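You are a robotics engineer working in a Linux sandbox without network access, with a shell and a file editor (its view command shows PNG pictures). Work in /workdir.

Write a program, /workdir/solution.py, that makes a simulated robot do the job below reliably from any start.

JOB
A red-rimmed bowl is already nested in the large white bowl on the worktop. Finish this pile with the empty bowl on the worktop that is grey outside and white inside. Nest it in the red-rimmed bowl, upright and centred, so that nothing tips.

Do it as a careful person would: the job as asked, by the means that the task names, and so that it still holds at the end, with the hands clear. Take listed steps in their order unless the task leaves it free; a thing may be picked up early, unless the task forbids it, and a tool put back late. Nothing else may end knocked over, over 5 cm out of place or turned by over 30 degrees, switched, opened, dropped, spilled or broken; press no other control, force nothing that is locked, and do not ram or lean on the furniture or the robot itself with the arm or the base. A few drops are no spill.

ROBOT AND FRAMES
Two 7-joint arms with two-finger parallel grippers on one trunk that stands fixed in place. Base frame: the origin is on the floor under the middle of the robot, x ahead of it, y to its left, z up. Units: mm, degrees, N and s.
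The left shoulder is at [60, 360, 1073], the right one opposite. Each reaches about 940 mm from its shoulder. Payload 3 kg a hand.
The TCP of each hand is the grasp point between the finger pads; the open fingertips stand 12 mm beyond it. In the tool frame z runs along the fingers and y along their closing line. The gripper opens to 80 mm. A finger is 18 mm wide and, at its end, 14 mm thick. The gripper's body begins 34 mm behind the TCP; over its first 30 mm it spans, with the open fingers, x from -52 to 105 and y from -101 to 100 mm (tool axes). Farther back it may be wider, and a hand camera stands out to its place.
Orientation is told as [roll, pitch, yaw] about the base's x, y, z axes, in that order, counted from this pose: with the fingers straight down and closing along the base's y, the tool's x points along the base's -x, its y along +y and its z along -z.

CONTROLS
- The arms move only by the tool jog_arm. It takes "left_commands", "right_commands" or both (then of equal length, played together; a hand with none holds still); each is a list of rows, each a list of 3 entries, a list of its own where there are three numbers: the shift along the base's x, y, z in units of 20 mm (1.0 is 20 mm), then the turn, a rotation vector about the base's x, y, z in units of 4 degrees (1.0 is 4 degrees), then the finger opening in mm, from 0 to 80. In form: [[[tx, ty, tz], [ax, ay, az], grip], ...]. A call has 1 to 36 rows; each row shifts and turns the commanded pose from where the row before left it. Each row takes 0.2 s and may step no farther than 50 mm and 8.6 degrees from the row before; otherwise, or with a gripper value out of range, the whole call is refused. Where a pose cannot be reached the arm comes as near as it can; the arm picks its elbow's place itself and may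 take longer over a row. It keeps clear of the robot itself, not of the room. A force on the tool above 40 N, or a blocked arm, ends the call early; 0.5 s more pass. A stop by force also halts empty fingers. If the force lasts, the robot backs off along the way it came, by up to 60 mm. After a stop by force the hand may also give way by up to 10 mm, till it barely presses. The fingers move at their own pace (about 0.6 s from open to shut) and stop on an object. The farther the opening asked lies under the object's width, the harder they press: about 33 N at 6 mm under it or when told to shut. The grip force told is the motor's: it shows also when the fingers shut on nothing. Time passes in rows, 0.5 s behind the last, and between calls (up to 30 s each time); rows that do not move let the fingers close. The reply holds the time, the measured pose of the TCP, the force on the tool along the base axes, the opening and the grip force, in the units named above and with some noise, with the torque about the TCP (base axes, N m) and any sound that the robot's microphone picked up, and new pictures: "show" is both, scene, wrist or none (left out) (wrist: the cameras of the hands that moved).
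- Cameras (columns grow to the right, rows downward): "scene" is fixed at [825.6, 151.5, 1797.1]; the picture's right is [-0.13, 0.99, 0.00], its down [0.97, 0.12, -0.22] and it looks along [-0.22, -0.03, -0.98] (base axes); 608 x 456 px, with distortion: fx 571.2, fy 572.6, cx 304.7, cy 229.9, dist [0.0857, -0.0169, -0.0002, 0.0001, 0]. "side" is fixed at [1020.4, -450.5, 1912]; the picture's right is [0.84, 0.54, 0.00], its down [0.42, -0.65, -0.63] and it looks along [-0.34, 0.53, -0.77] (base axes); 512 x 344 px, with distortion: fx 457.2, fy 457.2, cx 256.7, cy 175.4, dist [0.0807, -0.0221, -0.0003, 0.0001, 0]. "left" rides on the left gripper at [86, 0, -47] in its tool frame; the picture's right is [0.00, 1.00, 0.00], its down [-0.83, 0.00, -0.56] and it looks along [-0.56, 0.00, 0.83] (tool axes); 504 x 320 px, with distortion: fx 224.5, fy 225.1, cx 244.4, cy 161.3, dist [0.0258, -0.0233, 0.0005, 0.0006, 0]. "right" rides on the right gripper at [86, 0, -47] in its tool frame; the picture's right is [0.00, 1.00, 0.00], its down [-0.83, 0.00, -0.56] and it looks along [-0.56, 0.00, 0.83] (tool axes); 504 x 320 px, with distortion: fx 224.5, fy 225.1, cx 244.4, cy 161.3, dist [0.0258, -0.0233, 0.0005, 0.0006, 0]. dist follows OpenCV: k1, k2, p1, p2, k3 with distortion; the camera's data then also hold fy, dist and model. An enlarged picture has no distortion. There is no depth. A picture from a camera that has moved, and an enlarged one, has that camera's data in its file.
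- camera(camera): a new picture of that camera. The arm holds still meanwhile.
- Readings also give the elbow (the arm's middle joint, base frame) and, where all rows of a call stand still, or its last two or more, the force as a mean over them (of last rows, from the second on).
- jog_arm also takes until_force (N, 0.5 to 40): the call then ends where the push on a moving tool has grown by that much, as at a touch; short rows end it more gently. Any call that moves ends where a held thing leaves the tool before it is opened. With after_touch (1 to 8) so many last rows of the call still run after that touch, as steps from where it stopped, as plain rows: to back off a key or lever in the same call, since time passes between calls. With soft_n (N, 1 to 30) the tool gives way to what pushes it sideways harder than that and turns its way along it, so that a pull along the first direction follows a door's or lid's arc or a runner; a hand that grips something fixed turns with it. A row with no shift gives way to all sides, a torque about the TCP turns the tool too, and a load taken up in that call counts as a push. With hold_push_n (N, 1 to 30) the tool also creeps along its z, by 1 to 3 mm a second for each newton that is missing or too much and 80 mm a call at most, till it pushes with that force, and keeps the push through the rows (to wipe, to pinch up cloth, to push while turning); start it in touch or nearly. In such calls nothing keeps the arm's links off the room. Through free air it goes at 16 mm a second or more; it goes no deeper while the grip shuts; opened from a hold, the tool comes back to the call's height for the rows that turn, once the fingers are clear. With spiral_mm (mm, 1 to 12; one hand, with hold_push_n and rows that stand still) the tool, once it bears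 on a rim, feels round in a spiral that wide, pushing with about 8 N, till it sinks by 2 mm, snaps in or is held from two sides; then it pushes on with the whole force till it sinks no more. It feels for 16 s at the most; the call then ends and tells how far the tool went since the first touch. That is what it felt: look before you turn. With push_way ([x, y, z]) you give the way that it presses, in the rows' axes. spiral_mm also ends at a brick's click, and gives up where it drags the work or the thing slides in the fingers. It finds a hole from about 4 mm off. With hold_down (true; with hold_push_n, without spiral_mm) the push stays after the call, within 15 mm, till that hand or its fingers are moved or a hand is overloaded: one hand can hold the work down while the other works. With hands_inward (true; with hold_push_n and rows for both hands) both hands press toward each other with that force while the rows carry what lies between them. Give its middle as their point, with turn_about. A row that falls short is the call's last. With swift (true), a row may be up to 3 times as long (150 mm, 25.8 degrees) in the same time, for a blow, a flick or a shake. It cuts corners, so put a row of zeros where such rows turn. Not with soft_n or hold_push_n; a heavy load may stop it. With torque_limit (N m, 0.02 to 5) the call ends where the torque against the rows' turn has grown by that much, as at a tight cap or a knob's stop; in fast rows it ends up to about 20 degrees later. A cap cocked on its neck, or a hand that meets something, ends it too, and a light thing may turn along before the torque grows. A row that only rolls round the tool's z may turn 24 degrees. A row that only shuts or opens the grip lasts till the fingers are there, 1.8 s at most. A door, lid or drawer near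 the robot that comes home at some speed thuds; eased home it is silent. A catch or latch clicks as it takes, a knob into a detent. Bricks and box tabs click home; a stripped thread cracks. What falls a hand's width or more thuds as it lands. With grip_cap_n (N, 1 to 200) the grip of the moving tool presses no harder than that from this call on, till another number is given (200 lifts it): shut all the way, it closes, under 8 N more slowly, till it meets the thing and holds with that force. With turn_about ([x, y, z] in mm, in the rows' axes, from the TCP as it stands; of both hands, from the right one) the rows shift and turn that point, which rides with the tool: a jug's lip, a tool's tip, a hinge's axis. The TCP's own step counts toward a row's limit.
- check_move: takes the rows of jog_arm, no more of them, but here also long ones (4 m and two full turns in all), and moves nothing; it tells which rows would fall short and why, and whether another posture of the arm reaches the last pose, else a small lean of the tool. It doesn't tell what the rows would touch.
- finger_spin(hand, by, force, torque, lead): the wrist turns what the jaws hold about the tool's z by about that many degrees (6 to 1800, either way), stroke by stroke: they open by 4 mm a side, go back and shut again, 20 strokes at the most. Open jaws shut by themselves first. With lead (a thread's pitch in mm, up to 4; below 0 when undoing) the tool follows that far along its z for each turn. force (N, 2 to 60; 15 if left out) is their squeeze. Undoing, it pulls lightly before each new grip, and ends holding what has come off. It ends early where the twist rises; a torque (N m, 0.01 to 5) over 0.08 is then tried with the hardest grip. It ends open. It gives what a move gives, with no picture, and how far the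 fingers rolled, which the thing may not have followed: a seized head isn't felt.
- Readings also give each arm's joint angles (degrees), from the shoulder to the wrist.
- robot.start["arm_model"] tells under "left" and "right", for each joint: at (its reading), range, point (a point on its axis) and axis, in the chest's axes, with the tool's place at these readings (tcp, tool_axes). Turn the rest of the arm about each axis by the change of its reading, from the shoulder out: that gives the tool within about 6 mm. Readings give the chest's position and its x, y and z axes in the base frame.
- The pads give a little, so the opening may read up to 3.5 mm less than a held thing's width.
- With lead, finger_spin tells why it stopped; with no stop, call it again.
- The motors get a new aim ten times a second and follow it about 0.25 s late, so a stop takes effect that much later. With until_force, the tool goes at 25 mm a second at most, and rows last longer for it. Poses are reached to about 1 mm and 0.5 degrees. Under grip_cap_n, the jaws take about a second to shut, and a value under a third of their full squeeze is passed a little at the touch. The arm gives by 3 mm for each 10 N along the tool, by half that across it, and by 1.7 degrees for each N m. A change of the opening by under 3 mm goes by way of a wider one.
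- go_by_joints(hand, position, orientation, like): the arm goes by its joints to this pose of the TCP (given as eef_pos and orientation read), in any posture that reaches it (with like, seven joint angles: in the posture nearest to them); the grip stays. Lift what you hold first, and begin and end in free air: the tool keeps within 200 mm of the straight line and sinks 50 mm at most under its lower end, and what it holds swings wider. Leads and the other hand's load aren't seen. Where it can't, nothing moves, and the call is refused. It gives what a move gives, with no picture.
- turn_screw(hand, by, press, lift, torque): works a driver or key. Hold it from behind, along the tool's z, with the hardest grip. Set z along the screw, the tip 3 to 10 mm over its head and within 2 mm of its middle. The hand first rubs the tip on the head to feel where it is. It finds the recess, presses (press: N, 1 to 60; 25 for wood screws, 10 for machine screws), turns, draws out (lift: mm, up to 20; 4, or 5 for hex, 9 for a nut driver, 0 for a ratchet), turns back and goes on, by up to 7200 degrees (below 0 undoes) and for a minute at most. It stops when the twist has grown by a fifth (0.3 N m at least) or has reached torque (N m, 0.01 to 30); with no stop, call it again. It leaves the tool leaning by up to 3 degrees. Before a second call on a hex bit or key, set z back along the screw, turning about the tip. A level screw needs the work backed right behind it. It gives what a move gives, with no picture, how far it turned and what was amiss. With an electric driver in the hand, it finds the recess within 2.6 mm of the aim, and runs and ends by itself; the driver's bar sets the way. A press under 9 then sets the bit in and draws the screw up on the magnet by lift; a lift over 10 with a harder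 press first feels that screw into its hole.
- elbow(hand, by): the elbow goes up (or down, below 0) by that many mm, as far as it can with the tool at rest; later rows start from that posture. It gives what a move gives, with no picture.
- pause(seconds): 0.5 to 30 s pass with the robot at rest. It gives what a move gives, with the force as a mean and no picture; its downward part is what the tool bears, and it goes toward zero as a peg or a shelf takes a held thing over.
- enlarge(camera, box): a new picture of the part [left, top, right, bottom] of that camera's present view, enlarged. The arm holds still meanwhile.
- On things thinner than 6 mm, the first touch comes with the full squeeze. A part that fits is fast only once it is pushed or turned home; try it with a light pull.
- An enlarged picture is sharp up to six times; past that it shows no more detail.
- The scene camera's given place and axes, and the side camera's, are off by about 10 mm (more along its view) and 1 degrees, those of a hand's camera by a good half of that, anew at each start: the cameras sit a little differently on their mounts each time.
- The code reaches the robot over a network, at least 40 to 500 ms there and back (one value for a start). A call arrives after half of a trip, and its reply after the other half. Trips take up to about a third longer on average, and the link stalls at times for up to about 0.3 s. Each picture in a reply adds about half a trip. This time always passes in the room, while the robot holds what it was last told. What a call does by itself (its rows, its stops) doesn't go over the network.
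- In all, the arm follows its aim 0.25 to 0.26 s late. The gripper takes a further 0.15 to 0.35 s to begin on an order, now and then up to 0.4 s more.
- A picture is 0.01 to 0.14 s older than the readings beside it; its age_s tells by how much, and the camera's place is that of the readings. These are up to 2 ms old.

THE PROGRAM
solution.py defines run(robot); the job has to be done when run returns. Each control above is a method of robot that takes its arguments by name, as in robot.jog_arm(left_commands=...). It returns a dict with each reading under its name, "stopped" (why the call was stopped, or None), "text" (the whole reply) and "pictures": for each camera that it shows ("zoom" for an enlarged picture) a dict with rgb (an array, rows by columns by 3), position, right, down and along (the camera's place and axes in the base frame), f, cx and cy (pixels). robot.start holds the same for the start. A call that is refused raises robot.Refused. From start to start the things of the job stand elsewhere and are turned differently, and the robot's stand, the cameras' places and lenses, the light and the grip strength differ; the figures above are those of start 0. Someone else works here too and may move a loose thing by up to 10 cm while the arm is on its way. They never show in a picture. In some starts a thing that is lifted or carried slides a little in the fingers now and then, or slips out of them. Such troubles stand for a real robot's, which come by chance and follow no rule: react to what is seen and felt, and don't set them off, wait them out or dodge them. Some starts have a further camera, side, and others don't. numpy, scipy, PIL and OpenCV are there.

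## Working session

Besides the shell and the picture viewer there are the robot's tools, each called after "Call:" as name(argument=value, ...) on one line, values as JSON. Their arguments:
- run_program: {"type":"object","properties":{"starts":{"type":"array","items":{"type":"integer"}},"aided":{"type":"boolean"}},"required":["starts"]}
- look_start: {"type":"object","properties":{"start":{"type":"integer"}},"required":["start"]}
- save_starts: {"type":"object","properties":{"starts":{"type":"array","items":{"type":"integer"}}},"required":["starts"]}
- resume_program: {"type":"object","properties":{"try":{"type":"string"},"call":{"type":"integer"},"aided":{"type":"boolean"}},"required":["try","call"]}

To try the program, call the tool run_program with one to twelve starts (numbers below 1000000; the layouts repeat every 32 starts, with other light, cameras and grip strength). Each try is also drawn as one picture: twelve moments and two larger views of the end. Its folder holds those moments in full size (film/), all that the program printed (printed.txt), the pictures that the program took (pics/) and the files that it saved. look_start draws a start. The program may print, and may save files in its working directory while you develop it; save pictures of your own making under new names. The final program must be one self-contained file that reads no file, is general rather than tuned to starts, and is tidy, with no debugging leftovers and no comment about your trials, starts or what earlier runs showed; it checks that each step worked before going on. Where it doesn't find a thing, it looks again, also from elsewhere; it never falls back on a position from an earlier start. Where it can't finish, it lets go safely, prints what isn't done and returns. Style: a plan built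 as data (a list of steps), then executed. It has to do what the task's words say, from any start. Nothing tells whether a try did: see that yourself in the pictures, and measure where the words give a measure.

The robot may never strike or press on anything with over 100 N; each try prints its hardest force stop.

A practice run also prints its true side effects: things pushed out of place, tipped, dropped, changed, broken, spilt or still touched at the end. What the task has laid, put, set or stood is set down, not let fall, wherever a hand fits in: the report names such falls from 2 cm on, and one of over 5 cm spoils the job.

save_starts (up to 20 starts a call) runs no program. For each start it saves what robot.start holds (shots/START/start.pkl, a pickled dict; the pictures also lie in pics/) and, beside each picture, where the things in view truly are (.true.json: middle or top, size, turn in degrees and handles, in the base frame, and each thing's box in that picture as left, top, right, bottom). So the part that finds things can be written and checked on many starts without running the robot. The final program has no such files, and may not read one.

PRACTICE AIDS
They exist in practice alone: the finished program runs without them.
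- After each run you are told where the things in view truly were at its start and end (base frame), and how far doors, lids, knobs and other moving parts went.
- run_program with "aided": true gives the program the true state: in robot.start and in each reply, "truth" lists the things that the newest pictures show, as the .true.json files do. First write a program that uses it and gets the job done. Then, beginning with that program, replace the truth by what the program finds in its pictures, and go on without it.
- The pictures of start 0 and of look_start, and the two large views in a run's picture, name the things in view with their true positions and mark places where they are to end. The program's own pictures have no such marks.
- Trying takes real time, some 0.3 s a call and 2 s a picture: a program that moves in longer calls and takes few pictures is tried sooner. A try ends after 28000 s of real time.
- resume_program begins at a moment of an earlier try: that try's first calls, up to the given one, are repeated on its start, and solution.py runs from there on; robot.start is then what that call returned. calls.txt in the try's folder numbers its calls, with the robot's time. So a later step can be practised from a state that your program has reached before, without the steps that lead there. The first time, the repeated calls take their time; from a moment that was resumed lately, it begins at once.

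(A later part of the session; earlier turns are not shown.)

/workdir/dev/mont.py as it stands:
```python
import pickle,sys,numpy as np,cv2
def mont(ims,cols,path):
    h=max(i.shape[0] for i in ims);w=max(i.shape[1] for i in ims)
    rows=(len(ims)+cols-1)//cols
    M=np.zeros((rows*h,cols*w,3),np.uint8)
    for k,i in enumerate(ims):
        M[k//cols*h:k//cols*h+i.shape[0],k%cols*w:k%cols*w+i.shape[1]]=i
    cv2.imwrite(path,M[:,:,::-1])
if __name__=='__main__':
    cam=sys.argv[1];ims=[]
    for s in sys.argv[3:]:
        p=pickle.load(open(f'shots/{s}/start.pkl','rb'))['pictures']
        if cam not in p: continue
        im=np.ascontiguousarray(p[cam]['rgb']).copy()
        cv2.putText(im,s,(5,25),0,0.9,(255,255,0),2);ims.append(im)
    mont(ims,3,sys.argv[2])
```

Call:
run_program(starts=[3,4,5,6,7,8,9,10,11,12,13,14], aided=true)

```text
start 3: the program ran to its end; ended at 45 s after 21 calls; force stops 0; side effects: none; picture: runs/004_start3/film.png
truly, at the start (base frame, mm): cereal bowl middle [688.0, 151.0, 884.0], turned -27.0 degrees; noodle bowl top [870.0, 22.0, 865.0], turned -45.0 degrees; dark red dishcloth middle [565.0, 379.0, 860.0], its own corners [[476.0, 381.0, 857.0], [564.0, 292.0, 857.0], [569.0, 294.0, 863.0], [480.0, 381.0, 863.0]], 52% lying open; noodle bowl middle [870.0, 22.0, 899.0], turned -45.0 degrees; large white bowl middle [870.0, 22.0, 893.0], turned -45.0 degrees; domed steel lid middle [485.0, 559.0, 963.0], turned -45.0 degrees
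truly, at the end (base frame, mm): cereal bowl middle [868.0, 27.0, 909.0], turned -28.0 degrees; noodle bowl top [867.0, 23.0, 865.0], turned -45.0 degrees; noodle bowl middle [867.0, 23.0, 899.0], turned -45.0 degrees; large white bowl middle [867.0, 22.0, 893.0], turned -45.0 degrees; soup spoon middle [976.0, -113.0, 859.0], turned 43.0 degrees; green bowl middle [1004.0, 297.0, 876.0], turned -45.0 degrees; top right drawer unit drawer middle [995.0, 41.0, 721.0], slid to 0.0 (shut 0.0, open 495.0); wooden spatula middle [1050.0, -173.0, 856.0], turned 47.0 degrees; dark red dishcloth middle [565.0, 379.0, 860.0], its own corners [[476.0, 381.0, 857.0], [564.0, 292.0, 857.0], [569.0, 294.0, 863.0], [480.0, 381.0, 863.0]], 52% lying open; measuring jug middle [1188.0, 71.0, 922.0], turned -25.0 degrees; cooker plug middle [1020.0, 398.0, 928.0], turned -45.0 degrees
truly, parts that move: top right drawer unit drawer slides from 0 (shut) to 495 (open) mm: 0 at the start, 0 to 0 on the way, 0 at the end; second right drawer unit drawer slides from 0 (shut) to 495 (open) mm: 0 at the start, 0 to 0 on the way, 0 at the end
PAR 6 0 8 18
touch [ 2.  0. 50.] 0 open [ 2.  0. 49.] 1 end [ 1.  4. 44.] 4 pile [-3.  1.  0.]

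start 4: the program ran to its end; ended at 51 s after 21 calls; force stops 0; side effects: none; picture: runs/004_start4/film.png
truly, at the start (base frame, mm): cereal bowl middle [824.0, 280.0, 884.0], turned 131.0 degrees; noodle bowl top [905.0, -14.0, 865.0], turned -45.0 degrees; domed steel lid middle [520.0, 523.0, 963.0], turned -45.0 degrees; dark red dishcloth middle [600.0, 343.0, 860.0], its own corners [[512.0, 346.0, 857.0], [599.0, 256.0, 857.0], [605.0, 258.0, 863.0], [515.0, 345.0, 863.0]], 52% lying open; shallow steel pan middle [520.0, 523.0, 896.0], turned -45.0 degrees; chopper cord middle [566.0, 606.0, 955.0]; cooker power key middle [311.0, 542.0, 910.0], slid to -0.0 (shut 0.0, open 2.0); dark steel tray middle [583.0, 485.0, 858.0], turned -45.0 degrees
truly, at the end (base frame, mm): cereal bowl middle [897.0, -6.0, 912.0], turned 130.0 degrees; noodle bowl top [901.0, -12.0, 865.0], turned -44.0 degrees; noodle bowl middle [902.0, -12.0, 900.0], turned -44.0 degrees; large white bowl middle [904.0, -13.0, 893.0], turned -45.0 degrees; soup spoon middle [1011.0, -148.0, 859.0], turned 43.0 degrees; green bowl middle [1039.0, 262.0, 876.0], turned -45.0 degrees; top right drawer unit drawer middle [1030.0, 5.0, 721.0], slid to 0.0 (shut 0.0, open 495.0); wooden spatula middle [1085.0, -209.0, 856.0], turned 47.0 degrees; dark red dishcloth middle [600.0, 343.0, 860.0], its own corners [[512.0, 346.0, 857.0], [599.0, 256.0, 857.0], [605.0, 258.0, 863.0], [515.0, 345.0, 863.0]], 52% lying open; measuring jug middle [1223.0, 35.0, 922.0], turned -25.0 degrees; cooker plug middle [1055.0, 362.0, 928.0], turned -45.0 degrees
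truly, parts that move: cooker power key slides from 0 (shut) to 2 (open) mm: -0 at the start, -0 to -0 on the way, -0 at the end; top right drawer unit drawer slides from 0 (shut) to 495 (open) mm: 0 at the start, 0 to 0 on the way, 0 at the end; second right drawer unit drawer slides from 0 (shut) to 495 (open) mm: 0 at the start, 0 to 0 on the way, 0 at the end
PAR 6 0 8 30
touch [ 2. -1. 50.] 1 open [ 1. -1. 49.] 1 end [-4.  6. 47.] 9 pile [-4.  2.  0.]

start 5: the program ran to its end; ended at 48 s after 21 calls; force stops 0; side effects: none; picture: runs/004_start5/film.png
truly, at the start (base frame, mm): cereal bowl middle [706.0, 253.0, 884.0], turned -46.0 degrees; noodle bowl top [870.0, 92.0, 865.0], turned -45.0 degrees; dark red dishcloth middle [565.0, 449.0, 860.0], its own corners [[476.0, 452.0, 857.0], [564.0, 363.0, 857.0], [569.0, 365.0, 863.0], [480.0, 452.0, 863.0]], 52% lying open; domed steel lid middle [485.0, 630.0, 963.0], turned -45.0 degrees
truly, at the end (base frame, mm): cereal bowl middle [861.0, 96.0, 909.0], turned -48.0 degrees; noodle bowl top [864.0, 94.0, 865.0], turned -46.0 degrees; noodle bowl middle [864.0, 93.0, 900.0], turned -46.0 degrees; large white bowl middle [866.0, 93.0, 893.0], turned -45.0 degrees; soup spoon middle [976.0, -42.0, 859.0], turned 43.0 degrees; top right drawer unit drawer middle [995.0, 112.0, 721.0], slid to 0.0 (shut 0.0, open 495.0); green bowl middle [1004.0, 368.0, 876.0], turned -45.0 degrees; wooden spatula middle [1050.0, -102.0, 856.0], turned 47.0 degrees; measuring jug middle [1188.0, 142.0, 922.0], turned -25.0 degrees; dark red dishcloth middle [565.0, 449.0, 860.0], its own corners [[476.0, 452.0, 857.0], [564.0, 363.0, 857.0], [569.0, 365.0, 863.0], [480.0, 452.0, 863.0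]], 52% lying open
truly, parts that move: top right drawer unit drawer slides from 0 (shut) to 495 (open) mm: 0 at the start, 0 to 0 on the way, 0 at the end; second right drawer unit drawer slides from 0 (shut) to 495 (open) mm: 0 at the start, 0 to 0 on the way, 0 at the end
PAR 6 0 12 30
touch [ 2. -2. 49.] 1 open [-1.  0. 48.] 0 end [-3.  2. 44.] 4 pile [-6.  2.  0.]

start 6: the program ran to its end; ended at 45 s after 21 calls; force stops 0; side effects: none; picture: runs/004_start6/film.png
truly, at the start (base frame, mm): cereal bowl middle [665.0, 152.0, 884.0], turned -124.0 degrees; noodle bowl top [870.0, 22.0, 865.0], turned -45.0 degrees; domed steel lid middle [485.0, 559.0, 963.0], turned -45.0 degrees; dark red dishcloth middle [565.0, 379.0, 860.0], its own corners [[476.0, 381.0, 857.0], [564.0, 292.0, 857.0], [569.0, 294.0, 863.0], [480.0, 381.0, 863.0]], 52% lying open; shallow steel pan middle [485.0, 559.0, 896.0], turned -45.0 degrees; chopper cord middle [530.0, 642.0, 955.0]; dark steel tray middle [547.0, 521.0, 858.0], turned -45.0 degrees; cooker power key middle [275.0, 578.0, 910.0], slid to -0.0 (shut 0.0, open 2.0)
truly, at the end (base frame, mm): cereal bowl middle [871.0, 21.0, 909.0], turned -125.0 degrees; noodle bowl top [868.0, 22.0, 865.0], turned -45.0 degrees; noodle bowl middle [868.0, 22.0, 899.0], turned -45.0 degrees; large white bowl middle [868.0, 21.0, 893.0], turned -46.0 degrees; soup spoon middle [976.0, -113.0, 859.0], turned 43.0 degrees; green bowl middle [1004.0, 297.0, 876.0], turned -45.0 degrees; top right drawer unit drawer middle [995.0, 41.0, 721.0], slid to 0.0 (shut 0.0, open 495.0); wooden spatula middle [1050.0, -173.0, 856.0], turned 47.0 degrees; dark red dishcloth middle [565.0, 379.0,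 860.0], its own corners [[476.0, 381.0, 857.0], [564.0, 292.0, 857.0], [569.0, 294.0, 863.0], [480.0, 381.0, 863.0]], 52% lying open; measuring jug middle [1188.0, 71.0, 922.0], turned -25.0 degrees; cooker plug middle [1020.0, 398.0, 928.0], turned -45.0 degrees
truly, parts that move: cooker power key slides from 0 (shut) to 2 (open) mm: -0 at the start, -0 to -0 on the way, -0 at the end; top right drawer unit drawer slides from 0 (shut) to 495 (open) mm: 0 at the start, 0 to 0 on the way, 0 at the end; second right drawer unit drawer slides from 0 (shut) to 495 (open) mm: 0 at the start, 0 to 0 on the way, 0 at the end
PAR 2 0 8 18
touch [ 2. -3. 48.] 0 open [ 0. -2. 48.] 1 end [ 3. -1. 44.] 2 pile [-2.  0.  0.]

start 7: the program ran to its end; ended at 51 s after 23 calls; force stops 0; side effects: none; picture: runs/004_start7/film.png
truly, at the start (base frame, mm): cereal bowl middle [629.0, 222.0, 884.0], turned 99.0 degrees; noodle bowl top [870.0, 92.0, 865.0], turned -45.0 degrees; dark red dishcloth middle [565.0, 449.0, 860.0], its own corners [[476.0, 452.0, 857.0], [564.0, 362.0, 857.0], [569.0, 365.0, 863.0], [480.0, 452.0, 863.0]], 52% lying open; domed steel lid middle [485.0, 629.0, 963.0], turned -45.0 degrees; shallow steel pan middle [485.0, 629.0, 896.0], turned -45.0 degrees
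truly, at the end (base frame, mm): cereal bowl middle [870.0, 93.0, 908.0], turned 94.0 degrees; noodle bowl top [868.0, 92.0, 865.0], turned -45.0 degrees; noodle bowl middle [868.0, 92.0, 899.0], turned -45.0 degrees; large white bowl middle [870.0, 92.0, 893.0], turned -45.0 degrees; soup spoon middle [976.0, -42.0, 859.0], turned 43.0 degrees; top right drawer unit drawer middle [995.0, 111.0, 721.0], slid to 0.0 (shut 0.0, open 495.0); green bowl middle [1004.0, 368.0, 876.0], turned -45.0 degrees; wooden spatula middle [1050.0, -103.0, 856.0], turned 47.0 degrees; measuring jug middle [1188.0, 141.0, 922.0], turned -25.0 degrees; dark red dishcloth middle [565.0, 449.0, 860.0], its own corners [[476.0, 452.0, 857.0], [564.0, 362.0, 857.0], [569.0, 365.0, 863.0], [480.0, 452.0, 863.0]], 52% lying open
truly, parts that move: top right drawer unit drawer slides from 0 (shut) to 495 (open) mm: 0 at the start, 0 to 0 on the way, 0 at the end; second right drawer unit drawer slides from 0 (shut) to 495 (open) mm: 0 at the start, 0 to 0 on the way, 0 at the end
PAR 2 0 8 30
touch [ 2. -2. 48.] 1 open [ 2. -2. 46.] 0 end [ 2.  1. 43.] 2 pile [-2.  0.  0.]

start 8: the program ran to its end; ended at 48 s after 22 calls; force stops 0; side effects: none; picture: runs/004_start8/film.png
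truly, at the start (base frame, mm): cereal bowl middle [699.0, 81.0, 884.0], turned -132.0 degrees; noodle bowl top [905.0, -14.0, 865.0], turned -45.0 degrees; domed steel lid middle [520.0, 523.0, 963.0], turned -45.0 degrees; dark red dishcloth middle [600.0, 343.0, 860.0], its own corners [[512.0, 346.0, 857.0], [599.0, 257.0, 857.0], [605.0, 259.0, 863.0], [515.0, 346.0, 863.0]], 52% lying open; shallow steel pan middle [520.0, 523.0, 896.0], turned -45.0 degrees; dark steel tray middle [582.0, 485.0, 858.0], turned -45.0 degrees; chopper cord middle [565.0, 606.0, 955.0]
truly, at the end (base frame, mm): cereal bowl middle [896.0, -8.0, 912.0], turned -133.0 degrees; noodle bowl top [900.0, -11.0, 865.0], turned -44.0 degrees; noodle bowl middle [901.0, -11.0, 900.0], turned -44.0 degrees; large white bowl middle [903.0, -13.0, 893.0], turned -45.0 degrees; soup spoon middle [1011.0, -148.0, 859.0], turned 43.0 degrees; green bowl middle [1039.0, 262.0, 876.0], turned -45.0 degrees; top right drawer unit drawer middle [1030.0, 6.0, 721.0], slid to 0.0 (shut 0.0, open 495.0); wooden spatula middle [1086.0, -208.0, 856.0], turned 47.0 degrees; dark red dishcloth middle [600.0, 343.0, 860.0], its own corners [[512.0, 346.0, 857.0], [599.0, 257.0, 857.0], [605.0, 259.0, 863.0], [515.0, 346.0, 863.0]], 52% lying open; measuring jug middle [1223.0, 36.0, 922.0], turned -25.0 degrees; cooker plug middle [1055.0, 363.0, 928.0], turned -45.0 degrees
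truly, parts that move: top right drawer unit drawer slides from 0 (shut) to 495 (open) mm: 0 at the start, 0 to 0 on the way, 0 at the end; second right drawer unit drawer slides from 0 (shut) to 495 (open) mm: 0 at the start, 0 to 0 on the way, 0 at the end
PAR 2 0 12 24
touch [ 1. -1. 48.] 0 open [-1.  0. 48.] 1 end [-4.  3. 47.] 8 pile [-5.  3.  0.]

start 9: the program ran to its end; ended at 55 s after 23 calls; force stops 0; side effects: none; picture: runs/004_start9/film.png
truly, at the start (base frame, mm): cereal bowl middle [736.0, 145.0, 884.0], turned 26.0 degrees; noodle bowl top [905.0, -14.0, 865.0], turned -45.0 degrees; domed steel lid middle [520.0, 523.0, 963.0], turned -45.0 degrees; dark red dishcloth middle [600.0, 343.0, 860.0], its own corners [[512.0, 346.0, 857.0], [599.0, 256.0, 857.0], [605.0, 258.0, 863.0], [515.0, 345.0, 863.0]], 52% lying open; shallow steel pan middle [520.0, 523.0, 896.0], turned -45.0 degrees; noodle bowl middle [905.0, -14.0, 899.0], turned -45.0 degrees
truly, at the end (base frame, mm): cereal bowl middle [897.0, -9.0, 911.0], turned 27.0 degrees; noodle bowl top [902.0, -12.0, 865.0], turned -45.0 degrees; noodle bowl middle [902.0, -12.0, 900.0], turned -45.0 degrees; large white bowl middle [904.0, -14.0, 893.0], turned -45.0 degrees; soup spoon middle [1011.0, -148.0, 859.0], turned 43.0 degrees; green bowl middle [1039.0, 262.0, 876.0], turned -45.0 degrees; top right drawer unit drawer middle [1030.0, 5.0, 721.0], slid to 0.0 (shut 0.0, open 495.0); wooden spatula middle [1085.0, -209.0, 856.0], turned 47.0 degrees; dark red dishcloth middle [600.0, 343.0, 860.0], its own corners [[512.0, 346.0, 857.0], [599.0, 256.0, 857.0], [605.0, 258.0, 863.0], [515.0, 345.0, 863.0]], 52% lying open; measuring jug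 middle [1223.0, 35.0, 922.0], turned -25.0 degrees; cooker plug middle [1055.0, 362.0, 928.0], turned -45.0 degrees
truly, parts that move: top right drawer unit drawer slides from 0 (shut) to 495 (open) mm: 0 at the start, 0 to 0 on the way, 0 at the end; second right drawer unit drawer slides from 0 (shut) to 495 (open) mm: 0 at the start, 0 to 0 on the way, 0 at the end
PAR 6 -2 8 24
touch [ 1.  0. 48.] 1 open [ 0.  1. 47.] 1 end [-5.  3. 46.] 6 pile [-3.  2.  0.]

start 10: the program ran to its end; ended at 50 s after 19 calls; force stops 0; side effects: none; picture: runs/004_start10/film.png
truly, at the start (base frame, mm): cereal bowl middle [621.0, 190.0, 884.0], turned -137.0 degrees; noodle bowl top [834.0, 57.0, 865.0], turned -45.0 degrees; dark red dishcloth middle [530.0, 414.0, 860.0], its own corners [[441.0, 416.0, 857.0], [528.0, 327.0, 857.0], [534.0, 329.0, 863.0], [444.0, 416.0, 863.0]], 52% lying open; domed steel lid middle [449.0, 594.0, 963.0], turned -45.0 degrees; noodle bowl middle [834.0, 57.0, 899.0], turned -45.0 degrees; shallow steel pan middle [449.0, 594.0, 896.0], turned -45.0 degrees; large white bowl middle [834.0, 57.0, 893.0], turned -45.0 degrees; dark steel tray middle [512.0, 556.0, 858.0], turned -45.0 degrees
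truly, at the end (base frame, mm): cereal bowl middle [824.0, 59.0, 912.0], turned -138.0 degrees; noodle bowl top [831.0, 58.0, 865.0], turned -46.0 degrees; noodle bowl middle [831.0, 58.0, 899.0], turned -46.0 degrees; large white bowl middle [832.0, 57.0, 893.0], turned -46.0 degrees; soup spoon middle [940.0, -77.0, 859.0], turned 43.0 degrees; green bowl middle [969.0, 333.0, 876.0], turned -45.0 degrees; top right drawer unit drawer middle [960.0, 76.0, 721.0], slid to 0.0 (shut 0.0, open 495.0); wooden spatula middle [1015.0, -137.0, 856.0], turned 47.0 degrees; dark red dishcloth middle [530.0, 414.0, 860.0], its own corners [[441.0, 416.0, 857.0], [528.0, 327.0, 857.0], [534.0, 329.0, 863.0], [444.0, 416.0, 863.0]], 52% lying open; measuring jug middle [1153.0, 107.0, 922.0], turned -25.0 degrees; cooker plug middle [984.0, 433.0, 928.0], turned -45.0 degrees
truly, parts that move: top right drawer unit drawer slides from 0 (shut) to 495 (open) mm: 0 at the start, 0 to 0 on the way, 0 at the end; second right drawer unit drawer slides from 0 (shut) to 495 (open) mm: 0 at the start, 0 to 0 on the way, 0 at the end
PAR 2 -2 8 24
touch [ 1. -1. 52.] 2 open [ 0. -1. 48.] 0 end [-7.  1. 47.] 8 pile [-3.  1.  0.]

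start 11: the program ran to its end; ended at 51 s after 23 calls; force stops 0; side effects: none; picture: runs/004_start11/film.png
truly, at the start (base frame, mm): cereal bowl middle [689.0, 162.0, 884.0], turned -59.0 degrees; noodle bowl top [870.0, 21.0, 865.0], turned -45.0 degrees; dark red dishcloth middle [565.0, 378.0, 860.0], its own corners [[476.0, 381.0, 857.0], [564.0, 292.0, 857.0], [569.0, 294.0, 863.0], [480.0, 381.0, 863.0]], 52% lying open; domed steel lid middle [485.0, 559.0, 963.0], turned -45.0 degrees; dark steel tray middle [547.0, 520.0, 858.0], turned -45.0 degrees; shallow steel pan middle [485.0, 559.0, 896.0], turned -45.0 degrees; chopper cord middle [530.0, 641.0, 955.0]; chopper plug middle [942.0, 475.0, 928.0], turned -45.0 degrees
truly, at the end (base frame, mm): cereal bowl middle [861.0, 25.0, 912.0], turned -56.0 degrees; noodle bowl top [867.0, 23.0, 865.0], turned -45.0 degrees; noodle bowl middle [867.0, 23.0, 899.0], turned -45.0 degrees; large white bowl middle [868.0, 22.0, 893.0], turned -45.0 degrees; soup spoon middle [976.0, -113.0, 859.0], turned 43.0 degrees; green bowl middle [1004.0, 297.0, 876.0], turned -45.0 degrees; top right drawer unit drawer middle [995.0, 40.0, 721.0], slid to 0.0 (shut 0.0, open 495.0); wooden spatula middle [1050.0, -173.0, 856.0], turned 47.0 degrees; dark red dishcloth middle [565.0, 378.0, 860.0], its own corners [[476.0, 381.0, 857.0], [564.0, 292.0, 857.0], [569.0, 294.0, 863.0], [480.0, 381.0, 863.0]], 52% lying open; measuring jug middle [1188.0, 71.0, 922.0], turned -25.0 degrees; cooker plug middle [1020.0, 397.0, 928.0], turned -45.0 degrees
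truly, parts that move: top right drawer unit drawer slides from 0 (shut) to 495 (open) mm: 0 at the start, 0 to 0 on the way, 0 at the end; second right drawer unit drawer slides from 0 (shut) to 495 (open) mm: 0 at the start, 0 to 0 on the way, 0 at the end
PAR -1 0 8 24
touch [ 1.  1. 48.] 1 open [ 0.  2. 47.] 0 end [-6.  2. 47.] 8 pile [-3.  2.  0.]

start 12: the program ran to its end; ended at 20 s after 9 calls; force stops 0; side effects: none; picture: runs/004_start12/film.png
truly, at the start (base frame, mm): cereal bowl middle [612.0, 195.0, 884.0], turned 144.0 degrees; noodle bowl top [834.0, 57.0, 865.0], turned -45.0 degrees; dark red dishcloth middle [530.0, 414.0, 860.0], its own corners [[441.0, 416.0, 857.0], [528.0, 327.0, 857.0], [534.0, 329.0, 863.0], [444.0, 416.0, 863.0]], 52% lying open; domed steel lid middle [450.0, 594.0, 963.0], turned -45.0 degrees; dark steel tray middle [512.0, 556.0, 858.0], turned -45.0 degrees
truly, at the end (base frame, mm): cereal bowl middle [560.0, 211.0, 884.0], turned 158.0 degrees; noodle bowl top [834.0, 57.0, 865.0], turned -45.0 degrees; dark red dishcloth middle [530.0, 414.0, 860.0], its own corners [[441.0, 416.0, 857.0], [528.0, 327.0, 857.0], [534.0, 329.0, 863.0], [444.0, 416.0, 863.0]], 52% lying open; noodle bowl middle [834.0, 57.0, 899.0], turned -45.0 degrees; large white bowl middle [834.0, 57.0, 893.0], turned -45.0 degrees; dark steel tray middle [512.0, 556.0, 858.0], turned -45.0 degrees; domed steel lid middle [450.0, 594.0, 963.0], turned -45.0 degrees; shallow steel pan middle [450.0, 594.0, 896.0], turned -45.0 degrees
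truly, parts that move: top right drawer unit drawer slides from 0 (shut) to 495 (open) mm: 0 at the start, 0 to 0 on the way, 0 at the end
PAR -1 0 12 24

right_elbow: [2.7, -377.6, 1393.8]
left joints allow a turn about the tool's z of: [330.0, -40.0]
chest position: [0.2, 0.0, 1073.1]
chest axes: [[1.0, 0.0, 0.0], [0.0, 1.0, 0.0], [0.0, 0.0, 1.0]]
stopped in row 8 (left hand): the held thing left the tool; the commanded pose is now the measured one
lost

start 13: the program ran to its end; ended at 50 s after 23 calls; force stops 0; side effects: none; picture: runs/004_start13/film.png
truly, at the start (base frame, mm): cereal bowl middle [698.0, 231.0, 884.0], turned 15.0 degrees; noodle bowl top [870.0, 21.0, 865.0], turned -45.0 degrees; dark red dishcloth middle [565.0, 378.0, 860.0], its own corners [[476.0, 381.0, 857.0], [564.0, 292.0, 857.0], [569.0, 294.0, 863.0], [480.0, 381.0, 863.0]], 52% lying open; domed steel lid middle [485.0, 559.0, 963.0], turned -45.0 degrees; dark steel tray middle [547.0, 520.0, 858.0], turned -45.0 degrees; shallow steel pan middle [485.0, 559.0, 896.0], turned -45.0 degrees; chopper cord middle [530.0, 641.0, 955.0]
truly, at the end (base frame, mm): cereal bowl middle [866.0, 24.0, 908.0], turned 13.0 degrees; noodle bowl top [866.0, 23.0, 865.0], turned -46.0 degrees; noodle bowl middle [866.0, 23.0, 899.0], turned -46.0 degrees; large white bowl middle [867.0, 22.0, 893.0], turned -46.0 degrees; soup spoon middle [976.0, -113.0, 859.0], turned 43.0 degrees; green bowl middle [1004.0, 297.0, 876.0], turned -45.0 degrees; top right drawer unit drawer middle [995.0, 40.0, 721.0], slid to 0.0 (shut 0.0, open 495.0); wooden spatula middle [1050.0, -173.0, 856.0], turned 47.0 degrees; dark red dishcloth middle [565.0, 378.0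, 860.0], its own corners [[476.0, 381.0, 857.0], [564.0, 292.0, 857.0], [569.0, 294.0, 863.0], [480.0, 381.0, 863.0]], 52% lying open; measuring jug middle [1188.0, 71.0, 922.0], turned -25.0 degrees; cooker plug middle [1020.0, 397.0, 928.0], turned -45.0 degrees
truly, parts that move: top right drawer unit drawer slides from 0 (shut) to 495 (open) mm: 0 at the start, 0 to 0 on the way, 0 at the end; second right drawer unit drawer slides from 0 (shut) to 495 (open) mm: 0 at the start, 0 to 0 on the way, 0 at the end
PAR 6 0 12 18
touch [ 3. -3. 49.] 1 open [ 1. -1. 49.] 1 end [ 0.  1. 43.] 1 pile [-4.  2.  0.]

start 14: the program ran to its end; ended at 34 s after 15 calls; force stops 0; side effects: none; picture: runs/004_start14/film.png
truly, at the start (base frame, mm): cereal bowl middle [658.0, 218.0, 884.0], turned 106.0 degrees; noodle bowl top [870.0, 92.0, 865.0], turned -45.0 degrees; dark red dishcloth middle [565.0, 449.0, 860.0], its own corners [[476.0, 452.0, 857.0], [564.0, 362.0, 857.0], [569.0, 365.0, 863.0], [480.0, 452.0, 863.0]], 52% lying open; domed steel lid middle [485.0, 629.0, 963.0], turned -45.0 degrees; shallow steel pan middle [485.0, 629.0, 896.0], turned -45.0 degrees; dark steel tray middle [547.0, 591.0, 858.0], turned -45.0 degrees; chopper cord middle [530.0, 712.0, 955.0]
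truly, at the end (base frame, mm): cereal bowl middle [862.0, 90.0, 912.0], turned 108.0 degrees; noodle bowl top [868.0, 93.0, 865.0], turned -45.0 degrees; noodle bowl middle [868.0, 93.0, 899.0], turned -45.0 degrees; large white bowl middle [870.0, 92.0, 893.0], turned -45.0 degrees; soup spoon middle [976.0, -42.0, 859.0], turned 43.0 degrees; top right drawer unit drawer middle [995.0, 111.0, 721.0], slid to 0.0 (shut 0.0, open 495.0); green bowl middle [1004.0, 368.0, 876.0], turned -45.0 degrees; wooden spatula middle [1050.0, -103.0, 856.0], turned 47.0 degrees; measuring jug middle [1188.0, 141.0, 922.0], turned -25.0 degrees; dark red dishcloth middle [565.0, 449.0, 860.0], its own corners [[476.0, 452.0, 857.0], [564.0, 362.0, 857.0], [569.0, 365.0, 863.0], [480.0, 452.0, 863.0]], 52% lying open
truly, parts that move: top right drawer unit drawer slides from 0 (shut) to 495 (open) mm: 0 at the start, 0 to 0 on the way, 0 at the end; second right drawer unit drawer slides from 0 (shut) to 495 (open) mm: 0 at the start, 0 to 0 on the way, 0 at the end
PAR 9 0 8 24
touch [ 1. -1. 61.] 1 open [-2. -5. 47.] 5 end [-6. -3. 47.] 8 pile [-2.  1.  0.]
```

```bash
cd /workdir; for s in 12 14 11 13; do echo == $s; tail -n +5 runs/004_start$s/log.txt | sed 's/\.0\([],]\)/\1/g; s/, / /g; s/  */ /g'; done; grep -h "^shut" runs/004*/log.txt | sed 's/.* F/F/'
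```

```text
== 12
down t12.7 [543.7 221.5 919.3] [-17.9 0.1 68.6] F [0.3 0.2 0.3] T [-0.02 -0.03 0] w 39.9 0.1 | [612 195 884] 0 N [834 57 865] 0 
shut t14.9 [543.6 221.3 919.5] [-17.9 0.1 68.4] F [-0.1 -1.3 0.4] T [0 0 -0.08] w 4.1 37.0 | [612 196 884] 1 N [834 57 865] 0 
lift t17.0 [544.6 221.9 938.8] [-18.1 0 68.6] F [-0.2 -0.1 -3.6] T [0.07 0.23 0.01] w 4.1 36.3 | [613 197 903] 1 N [834 57 865] 0 
lift2 t19.6 [544.6 222 1030.1] [-17.9 -0.2 68.6] F [-0.5 0.2 -0.5] T [0.01 0.01 0.02] w 0.0 28.8 stopped in row 8 ( | [560 211 885] 1 N [834 57 865] 0 
== 14
down t11.3 [593.5 240.1 909.3] [-17.9 0 72] F [1 1 -0.2] T [0 0 0] w 40.2 0.0 | [658 218 884] 0 N [870 92 865] 0 
shut t13.3 [593.3 240.2 908.6] [-17.5 0 72] F [-0.3 0 0.4] T [0.03 0.23 0.01] w 10.1 32.8 | [663 220 885] 1 N [870 92 865] 0 
lift t15.1 [591.7 239.8 930.1] [-18.1 0 72] F [-0.3 0.9 -2.6] T [0.07 0.24 -0.02] w 10.2 33.2 | [662 219 906] 1 N [870 92 865] 0 
lift2 t17.4 [590.9 239.9 1019.5] [-18.1 0 72] F [-0.1 -0.2 -2.7] T [0.1 0.22 0] w 10.2 33.4 | [661 219 995] 1 N [870 92 865] 0 
over t21.2 [800.9 112.6 1019.6] [-18.1 0 72] F [0.1 -0.3 -3.7] T [0.05 0.22 0.03] w 10.2 33.3 | [871 92 996] 1 N [870 92 865] 0 
lower t23.3 [800.9 112.7 968.2] [-18.1 0 72] F [-0.1 0.3 -3.2] T [0.06 0.25 0.01] w 10.2 33.1 | [871 92 944] 1 N [870 92 865] 0 
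lower2 t25.6 [800.4 111.8 949.9] [-18 0 72] F [0.5 -0.3 2.3] T [0.06 0.28 0] w 10.1 32.7 | [871 91 926] 1 N [870 92 866] 1 
step t27.4 [800.4 111.9 949.4] [-18.1 0 72] F [1.8 0.4 3.8] T [0.05 0.35 0.05] w 10.1 32.9 | [871 91 926] 1 N [870 92 866] 1 
open t29.5 [800.7 112 950.1] [-18.4 0 72.1] F [-0.3 0.4 1.8] T [-0.01 0.01 0.04] w 6.8 0.0 stopped in row 4 ( | [868 87 912] 5 N [869 92 865] 0 
out t32.5 [788.6 115.5 976.8] [-18.4 0 72.1] F [0.2 -0.1 0.6] T [0.01 -0.02 -0.03] w 6.8 0.1 | [862 90 912] 8 N [868 93 865] 0 
vend t33.9 [764.3 101.6 1037.2] [-18.4 0 72.1] F [-0.3 0.1 0.7] T [-0.01 0.02 -0.01] w 39.9 0.1 | [862 90 912] 8 N [868 93 865] 0 
== 11
down t11.7 [623.1 191.2 918.5] [-18.1 0 67.3] F [0 0.3 0] T [0.05 0 0.04] w 40.1 0.0 | [689 162 884] 0 N [870 21 865] 0 
shut t13.8 [622.9 191 918.6] [-18 0 67.2] F [0.1 -0.9 0.2] T [0.04 0 -0.08] w 4.1 30.0 | [691 164 884] 1 N [870 21 865] 0 
lift t15.7 [621 190.2 939.2] [-17.7 0 67.3] F [0.9 -0.4 -3.7] T [0.07 0.21 0.03] w 4.1 30.1 | [688 164 904] 1 N [870 21 865] 0 
lift2 t18.0 [622.5 187.8 1026] [-17.7 0 67.3] F [0.1 -0.4 -3] T [0.09 0.22 -0.02] w 4.1 30.2 | [690 162 990] 1 N [870 21 865] 0 
over t21.7 [800.5 44.7 1026.7] [-18.2 0 67.3] F [0.6 -0.4 -3.4] T [0.13 0.21 0.01] w 4.1 29.8 | [868 19 992] 1 N [870 21 865] 0 
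lower t23.9 [804.4 47.7 981.6] [-18.2 0 67.3] F [-0.3 -0.4 -3] T [0.08 0.24 -0.01] w 4.1 29.4 | [872 22 946] 1 N [870 21 865] 0 
lower2 t26.2 [802.9 46.1 959.2] [-18.2 0 67.3] F [0.9 0.5 -3.5] T [0.06 0.23 -0.02] w 4.1 30.0 | [870 20 924] 1 N [870 21 865] 0 
step t28.1 [803 47.2 957.9] [-18.2 0 67.3] F [-0.4 -0.1 -3] T [0.07 0.2 0] w 4.1 30.5 | [870 21 922] 1 N [870 21 865] 0 
step t30.0 [803.7 47.5 955.2] [-18.2 0 67.3] F [0.5 0.5 -4.5] T [0.08 0.21 0.01] w 4.1 30.3 | [871 21 920] 1 N [870 21 865] 0 
step t31.8 [803.7 47.5 954] [-18.2 0 67.3] F [-0.2 -0.3 -3.5] T [0.08 0.19 -0.01] w 4.1 30.0 | [871 21 919] 1 N [870 21 865] 0 
step t33.7 [803.6 47.5 952.4] [-18.2 0 67.3] F [0.2 0.1 -2.6] T [0.08 0.22 -0.02] w 4.1 30.1 | [871 21 917] 1 N [870 21 865] 0 
step t35.5 [803.6 47.6 951.3] [-18.2 0 67.3] F [-0.4 -0.6 -2.7] T [0.1 0.2 0] w 4.1 29.7 | [871 22 916] 1 N [870 21 865] 0 
step t37.3 [803.4 47.5 950.2] [-18.2 0 67.3] F [-0.7 -0.3 -4.1] T [0.09 0.24 0] w 4.1 30.2 | [871 22 915] 1 N [870 21 865] 0 
step t39.2 [803.4 47.7 949.2] [-18.2 0 67.3] F [0 1.1 -3.3] T [0.11 0.23 0] w 4.1 29.7 | [871 22 914] 1 N [870 21 865] 0 
step t41.0 [803.5 47.7 948.3] [-18.3 0 67.3] F [0.8 -0.8 -1.7] T [0.09 0.21 -0.01] w 4.1 30.2 | [871 22 913] 1 N [870 21 865] 0 
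step t42.9 [803.2 47.7 947.8] [-18.4 -0.1 67.3] F [-0.2 0.1 1.8] T [0.09 0.18 -0.06] w 4.1 30.1 | [871 22 913] 1 N [870 21 865] 0 
open t46.0 [803.2 47.8 948.6] [-18.3 0 67.3] F [1.2 0 2.1] T [-0.02 0.03 -0.01] w 7.4 0.0 | [870 23 912] 0 N [868 22 865] 0 
out t49.1 [793.7 52.8 973.3] [-18.3 0 67.3] F [0.1 0.1 -0.6] T [-0.02 -0.01 0.01] w 8.1 0.0 | [861 25 912] 8 N [867 23 865] 0 
vend t50.7 [764.5 38.2 1038] [-18.3 -0.1 67.3] F [-0.3 0 -0.6] T [-0.02 -0.01 0.01] w 40.0 0.1 | [861 25 912] 8 N [867 23 865] 0 
== 13
down t12.4 [632.4 257.7 912.8] [-17.9 0.3 67.2] F [-0.9 -0.6 -0.4] T [-0.01 0 -0.01] w 40.2 0.1 | [698 231 884] 0 N [870 21 865] 0 
shut t14.4 [632.5 258 912.8] [-17.9 0.3 67.9] F [0.5 0.9 -0.3] T [0.03 0.04 0.1] w 4.3 29.9 | [698 230 884] 0 N [870 21 865] 0 
lift t16.2 [632.1 256.9 932.5] [-18 0.2 67.7] F [-0.3 0.1 -3.8] T [0.07 0.21 0.01] w 4.3 29.8 | [697 229 904] 1 N [870 21 865] 0 
lift2 t18.4 [633.1 257.3 1022.5] [-18 0.2 67.7] F [-0.1 0.3 -4.1] T [0.12 0.24 0.01] w 4.3 30.0 | [698 230 994] 1 N [870 21 865] 0 
over t22.4 [804.1 51.4 1022.5] [-18.1 0.1 67.3] F [0.6 -0.3 -3.9] T [0.13 0.2 -0.02] w 4.3 30.0 | [869 23 994] 1 N [870 21 865] 0 
lower t24.4 [805.8 50.5 973] [-18.1 0.1 67.3] F [-0.4 -0.4 -3.5] T [0.08 0.2 -0.01] w 4.3 29.5 | [871 22 944] 1 N [870 21 865] 0 
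lower2 t26.6 [808.6 46.7 953.6] [-18.1 0.1 67.3] F [-0.4 -0.3 -4.2] T [0.11 0.26 0.01] w 4.3 30.1 | [874 19 925] 1 N [870 21 865] 0 
step t28.4 [808.9 46.8 952.2] [-18.1 0.1 67.3] F [0.6 0 -3.6] T [0.09 0.21 0] w 4.3 30.0 | [874 18 923] 1 N [870 21 865] 0 
step t30.1 [808.9 45.8 950.1] [-18.1 0.1 67.3] F [0.5 0.2 -2.6] T [0.07 0.22 -0.03] w 4.3 29.9 | [874 18 921] 1 N [870 21 865] 0 
step t31.9 [808.6 45.8 948.8] [-18.1 0.1 67.3] F [-0.4 0.2 -2.5] T [0.07 0.24 -0.02] w 4.3 30.4 | [874 18 920] 1 N [870 21 865] 0 
step t33.6 [807.5 46.3 947.6] [-18.1 0.1 67.3] F [0.2 0.1 -3.3] T [0.13 0.23 -0.01] w 4.3 29.7 | [873 18 919] 1 N [870 21 865] 0 
step t35.4 [808.4 46.1 946.4] [-18.1 0.1 67.3] F [0.1 0.3 -2.9] T [0.12 0.25 0] w 4.3 29.5 | [874 18 918] 1 N [870 21 865] 0 
step t37.2 [808.3 46.2 945.2] [-18.1 0.1 67.3] F [-0.1 -0.3 -3] T [0.05 0.25 0.02] w 4.3 29.3 | [873 18 916] 1 N [870 21 865] 0 
step t38.9 [808.3 46.5 944.3] [-18.1 0.1 67.3] F [-1 0.6 -2.8] T [0.01 0.14 0.02] w 4.3 30.1 | [873 18 916] 1 N [870 21 865] 0 
step t40.7 [807.9 46.6 942.7] [-18.4 0.2 67.4] F [-0.4 0.5 -1.5] T [-0.02 0.08 -0.02] w 4.3 30.4 | [873 18 915] 1 N [870 21 865] 0 
step t42.5 [807.8 46.6 942.1] [-18.4 0.2 67.4] F [-0.3 1.1 -0.2] T [-0.05 0.05 0.06] w 4.3 29.8 | [873 18 914] 1 N [870 21 865] 0 
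open t45.9 [808.3 46.6 943.4] [-18.8 0.2 67.5] F [1 0.6 3.7] T [0.02 0.03 -0.03] w 11.4 0.1 | [871 20 914] 1 N [867 22 865] 0 
out t48.8 [800 50.5 969.6] [-18.2 -0.2 67] F [0.3 -0.4 0.3] T [-0.04 0.01 -0.01] w 11.7 0.2 | [866 24 908] 1 N [866 23 865] 0 
vend t50.4 [763.5 40.6 1035] [-18.6 0.2 67.5] F [-0.8 0 -0.3] T [0.03 0.01 0.01] w 39.7 0.1 | [866 24 908] 1 N [866 23 865] 0 
F [-0.2, -1.0, 0.6] T [0.05, 0.12, 0.0] w 4.2 42.1  | [622.0, 191.0, 884.0] 0 N [834.0, 57.0, 865.0] 0 
F [0.1, -0.9, 0.2] T [0.04, 0.0, -0.08] w 4.1 30.0  | [691.0, 164.0, 884.0] 1 N [870.0, 21.0, 865.0] 0 
F [-0.1, -1.3, 0.4] T [0.0, 0.0, -0.08] w 4.1 37.0  | [612.0, 196.0, 884.0] 1 N [834.0, 57.0, 865.0] 0 
F [0.5, 0.9, -0.3] T [0.03, 0.04, 0.1] w 4.3 29.9  | [698.0, 230.0, 884.0] 0 N [870.0, 21.0, 865.0] 0 
F [-0.3, 0.0, 0.4] T [0.03, 0.23, 0.01] w 10.1 32.8  | [663.0, 220.0, 885.0] 1 N [870.0, 92.0, 865.0] 0 
F [0.1, 0.8, 0.3] T [0.02, 0.01, 0.09] w 4.1 43.1  | [688.0, 150.0, 884.0] 0 N [870.0, 22.0, 865.0] 0 
F [0.2, 1.0, 0.2] T [-0.04, 0.02, 0.08] w 3.8 42.7  | [824.0, 278.0, 885.0] 1 N [905.0, -14.0, 865.0] 0 
F [-0.4, 0.7, 0.3] T [0.02, 0.16, -0.02] w 3.1 42.8  | [706.0, 251.0, 884.0] 0 N [870.0, 92.0, 865.0] 0 
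F [-1.5, 0.2, 0.1] T [0.02, 0.08, -0.05] w 4.5 21.6  | [666.0, 152.0, 884.0] 0 N [870.0, 22.0, 865.0] 0 
F [1.6, 0.7, -0.1] T [0.03, 0.03, 0.07] w 4.6 23.8  | [629.0, 222.0, 884.0] 0 N [870.0, 92.0, 865.0] 0 
F [0.7, 0.9, -0.4] T [0.02, 0.1, 0.04] w 3.5 20.3  | [698.0, 80.0, 884.0] 0 N [905.0, -14.0, 865.0] 0 
F [-0.1, -1.1, -0.3] T [0.01, 0.09, 0.0] w 3.2 28.0  | [736.0, 145.0, 884.0] 0 N [905.0, -14.0, 865.0] 0 
```

View /workdir/runs/004_start12/film.png

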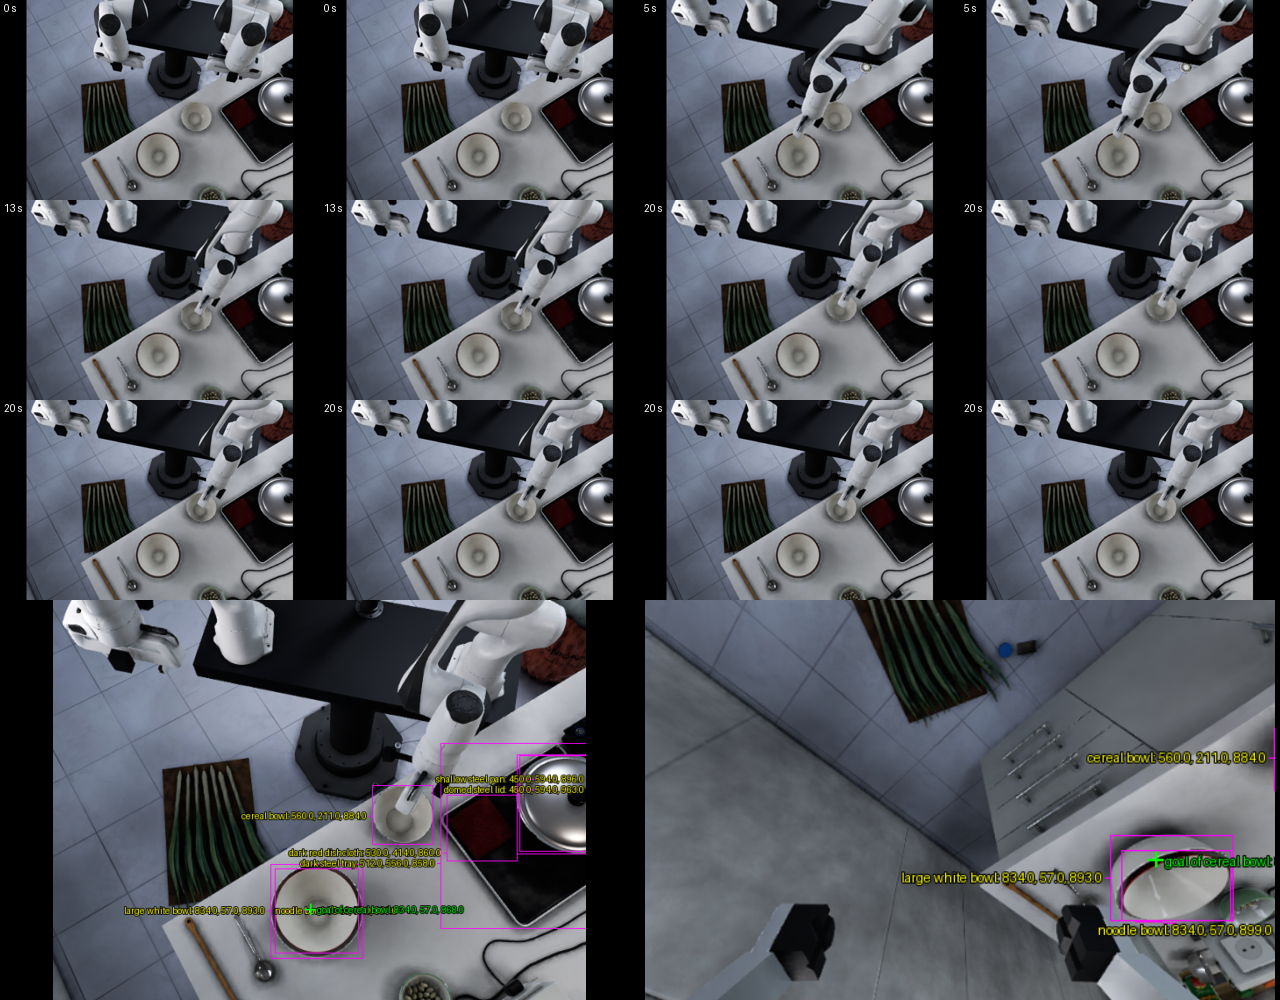

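```bash
cd /workdir; cat > dev/ml.py <<'E'
import sys,cv2,os,pickle
sys.path.insert(0,'/workdir/dev')
from mont import mont
ims=[]
tags=sys.argv[2].split(',')
for d in sys.argv[3:]:
    L=pickle.load(open(f'runs/{d}/log.pkl','rb'))
    for tg in tags:
        r=[e[1] for e in L if e[0]==tg][-1]
        im=r['pictures']['left']['rgb'].copy(); cv2.putText(im,d+' '+tg,(5,18),0,0.55,(255,255,0),1); ims.append(im)
mont(ims,len(tags),sys.argv[1])
E
python3 dev/ml.py dev/a.png vpile,vbowl,lower,vend 004_start11 004_start13 004_start4 004_start7
```

```text
(no output)
```

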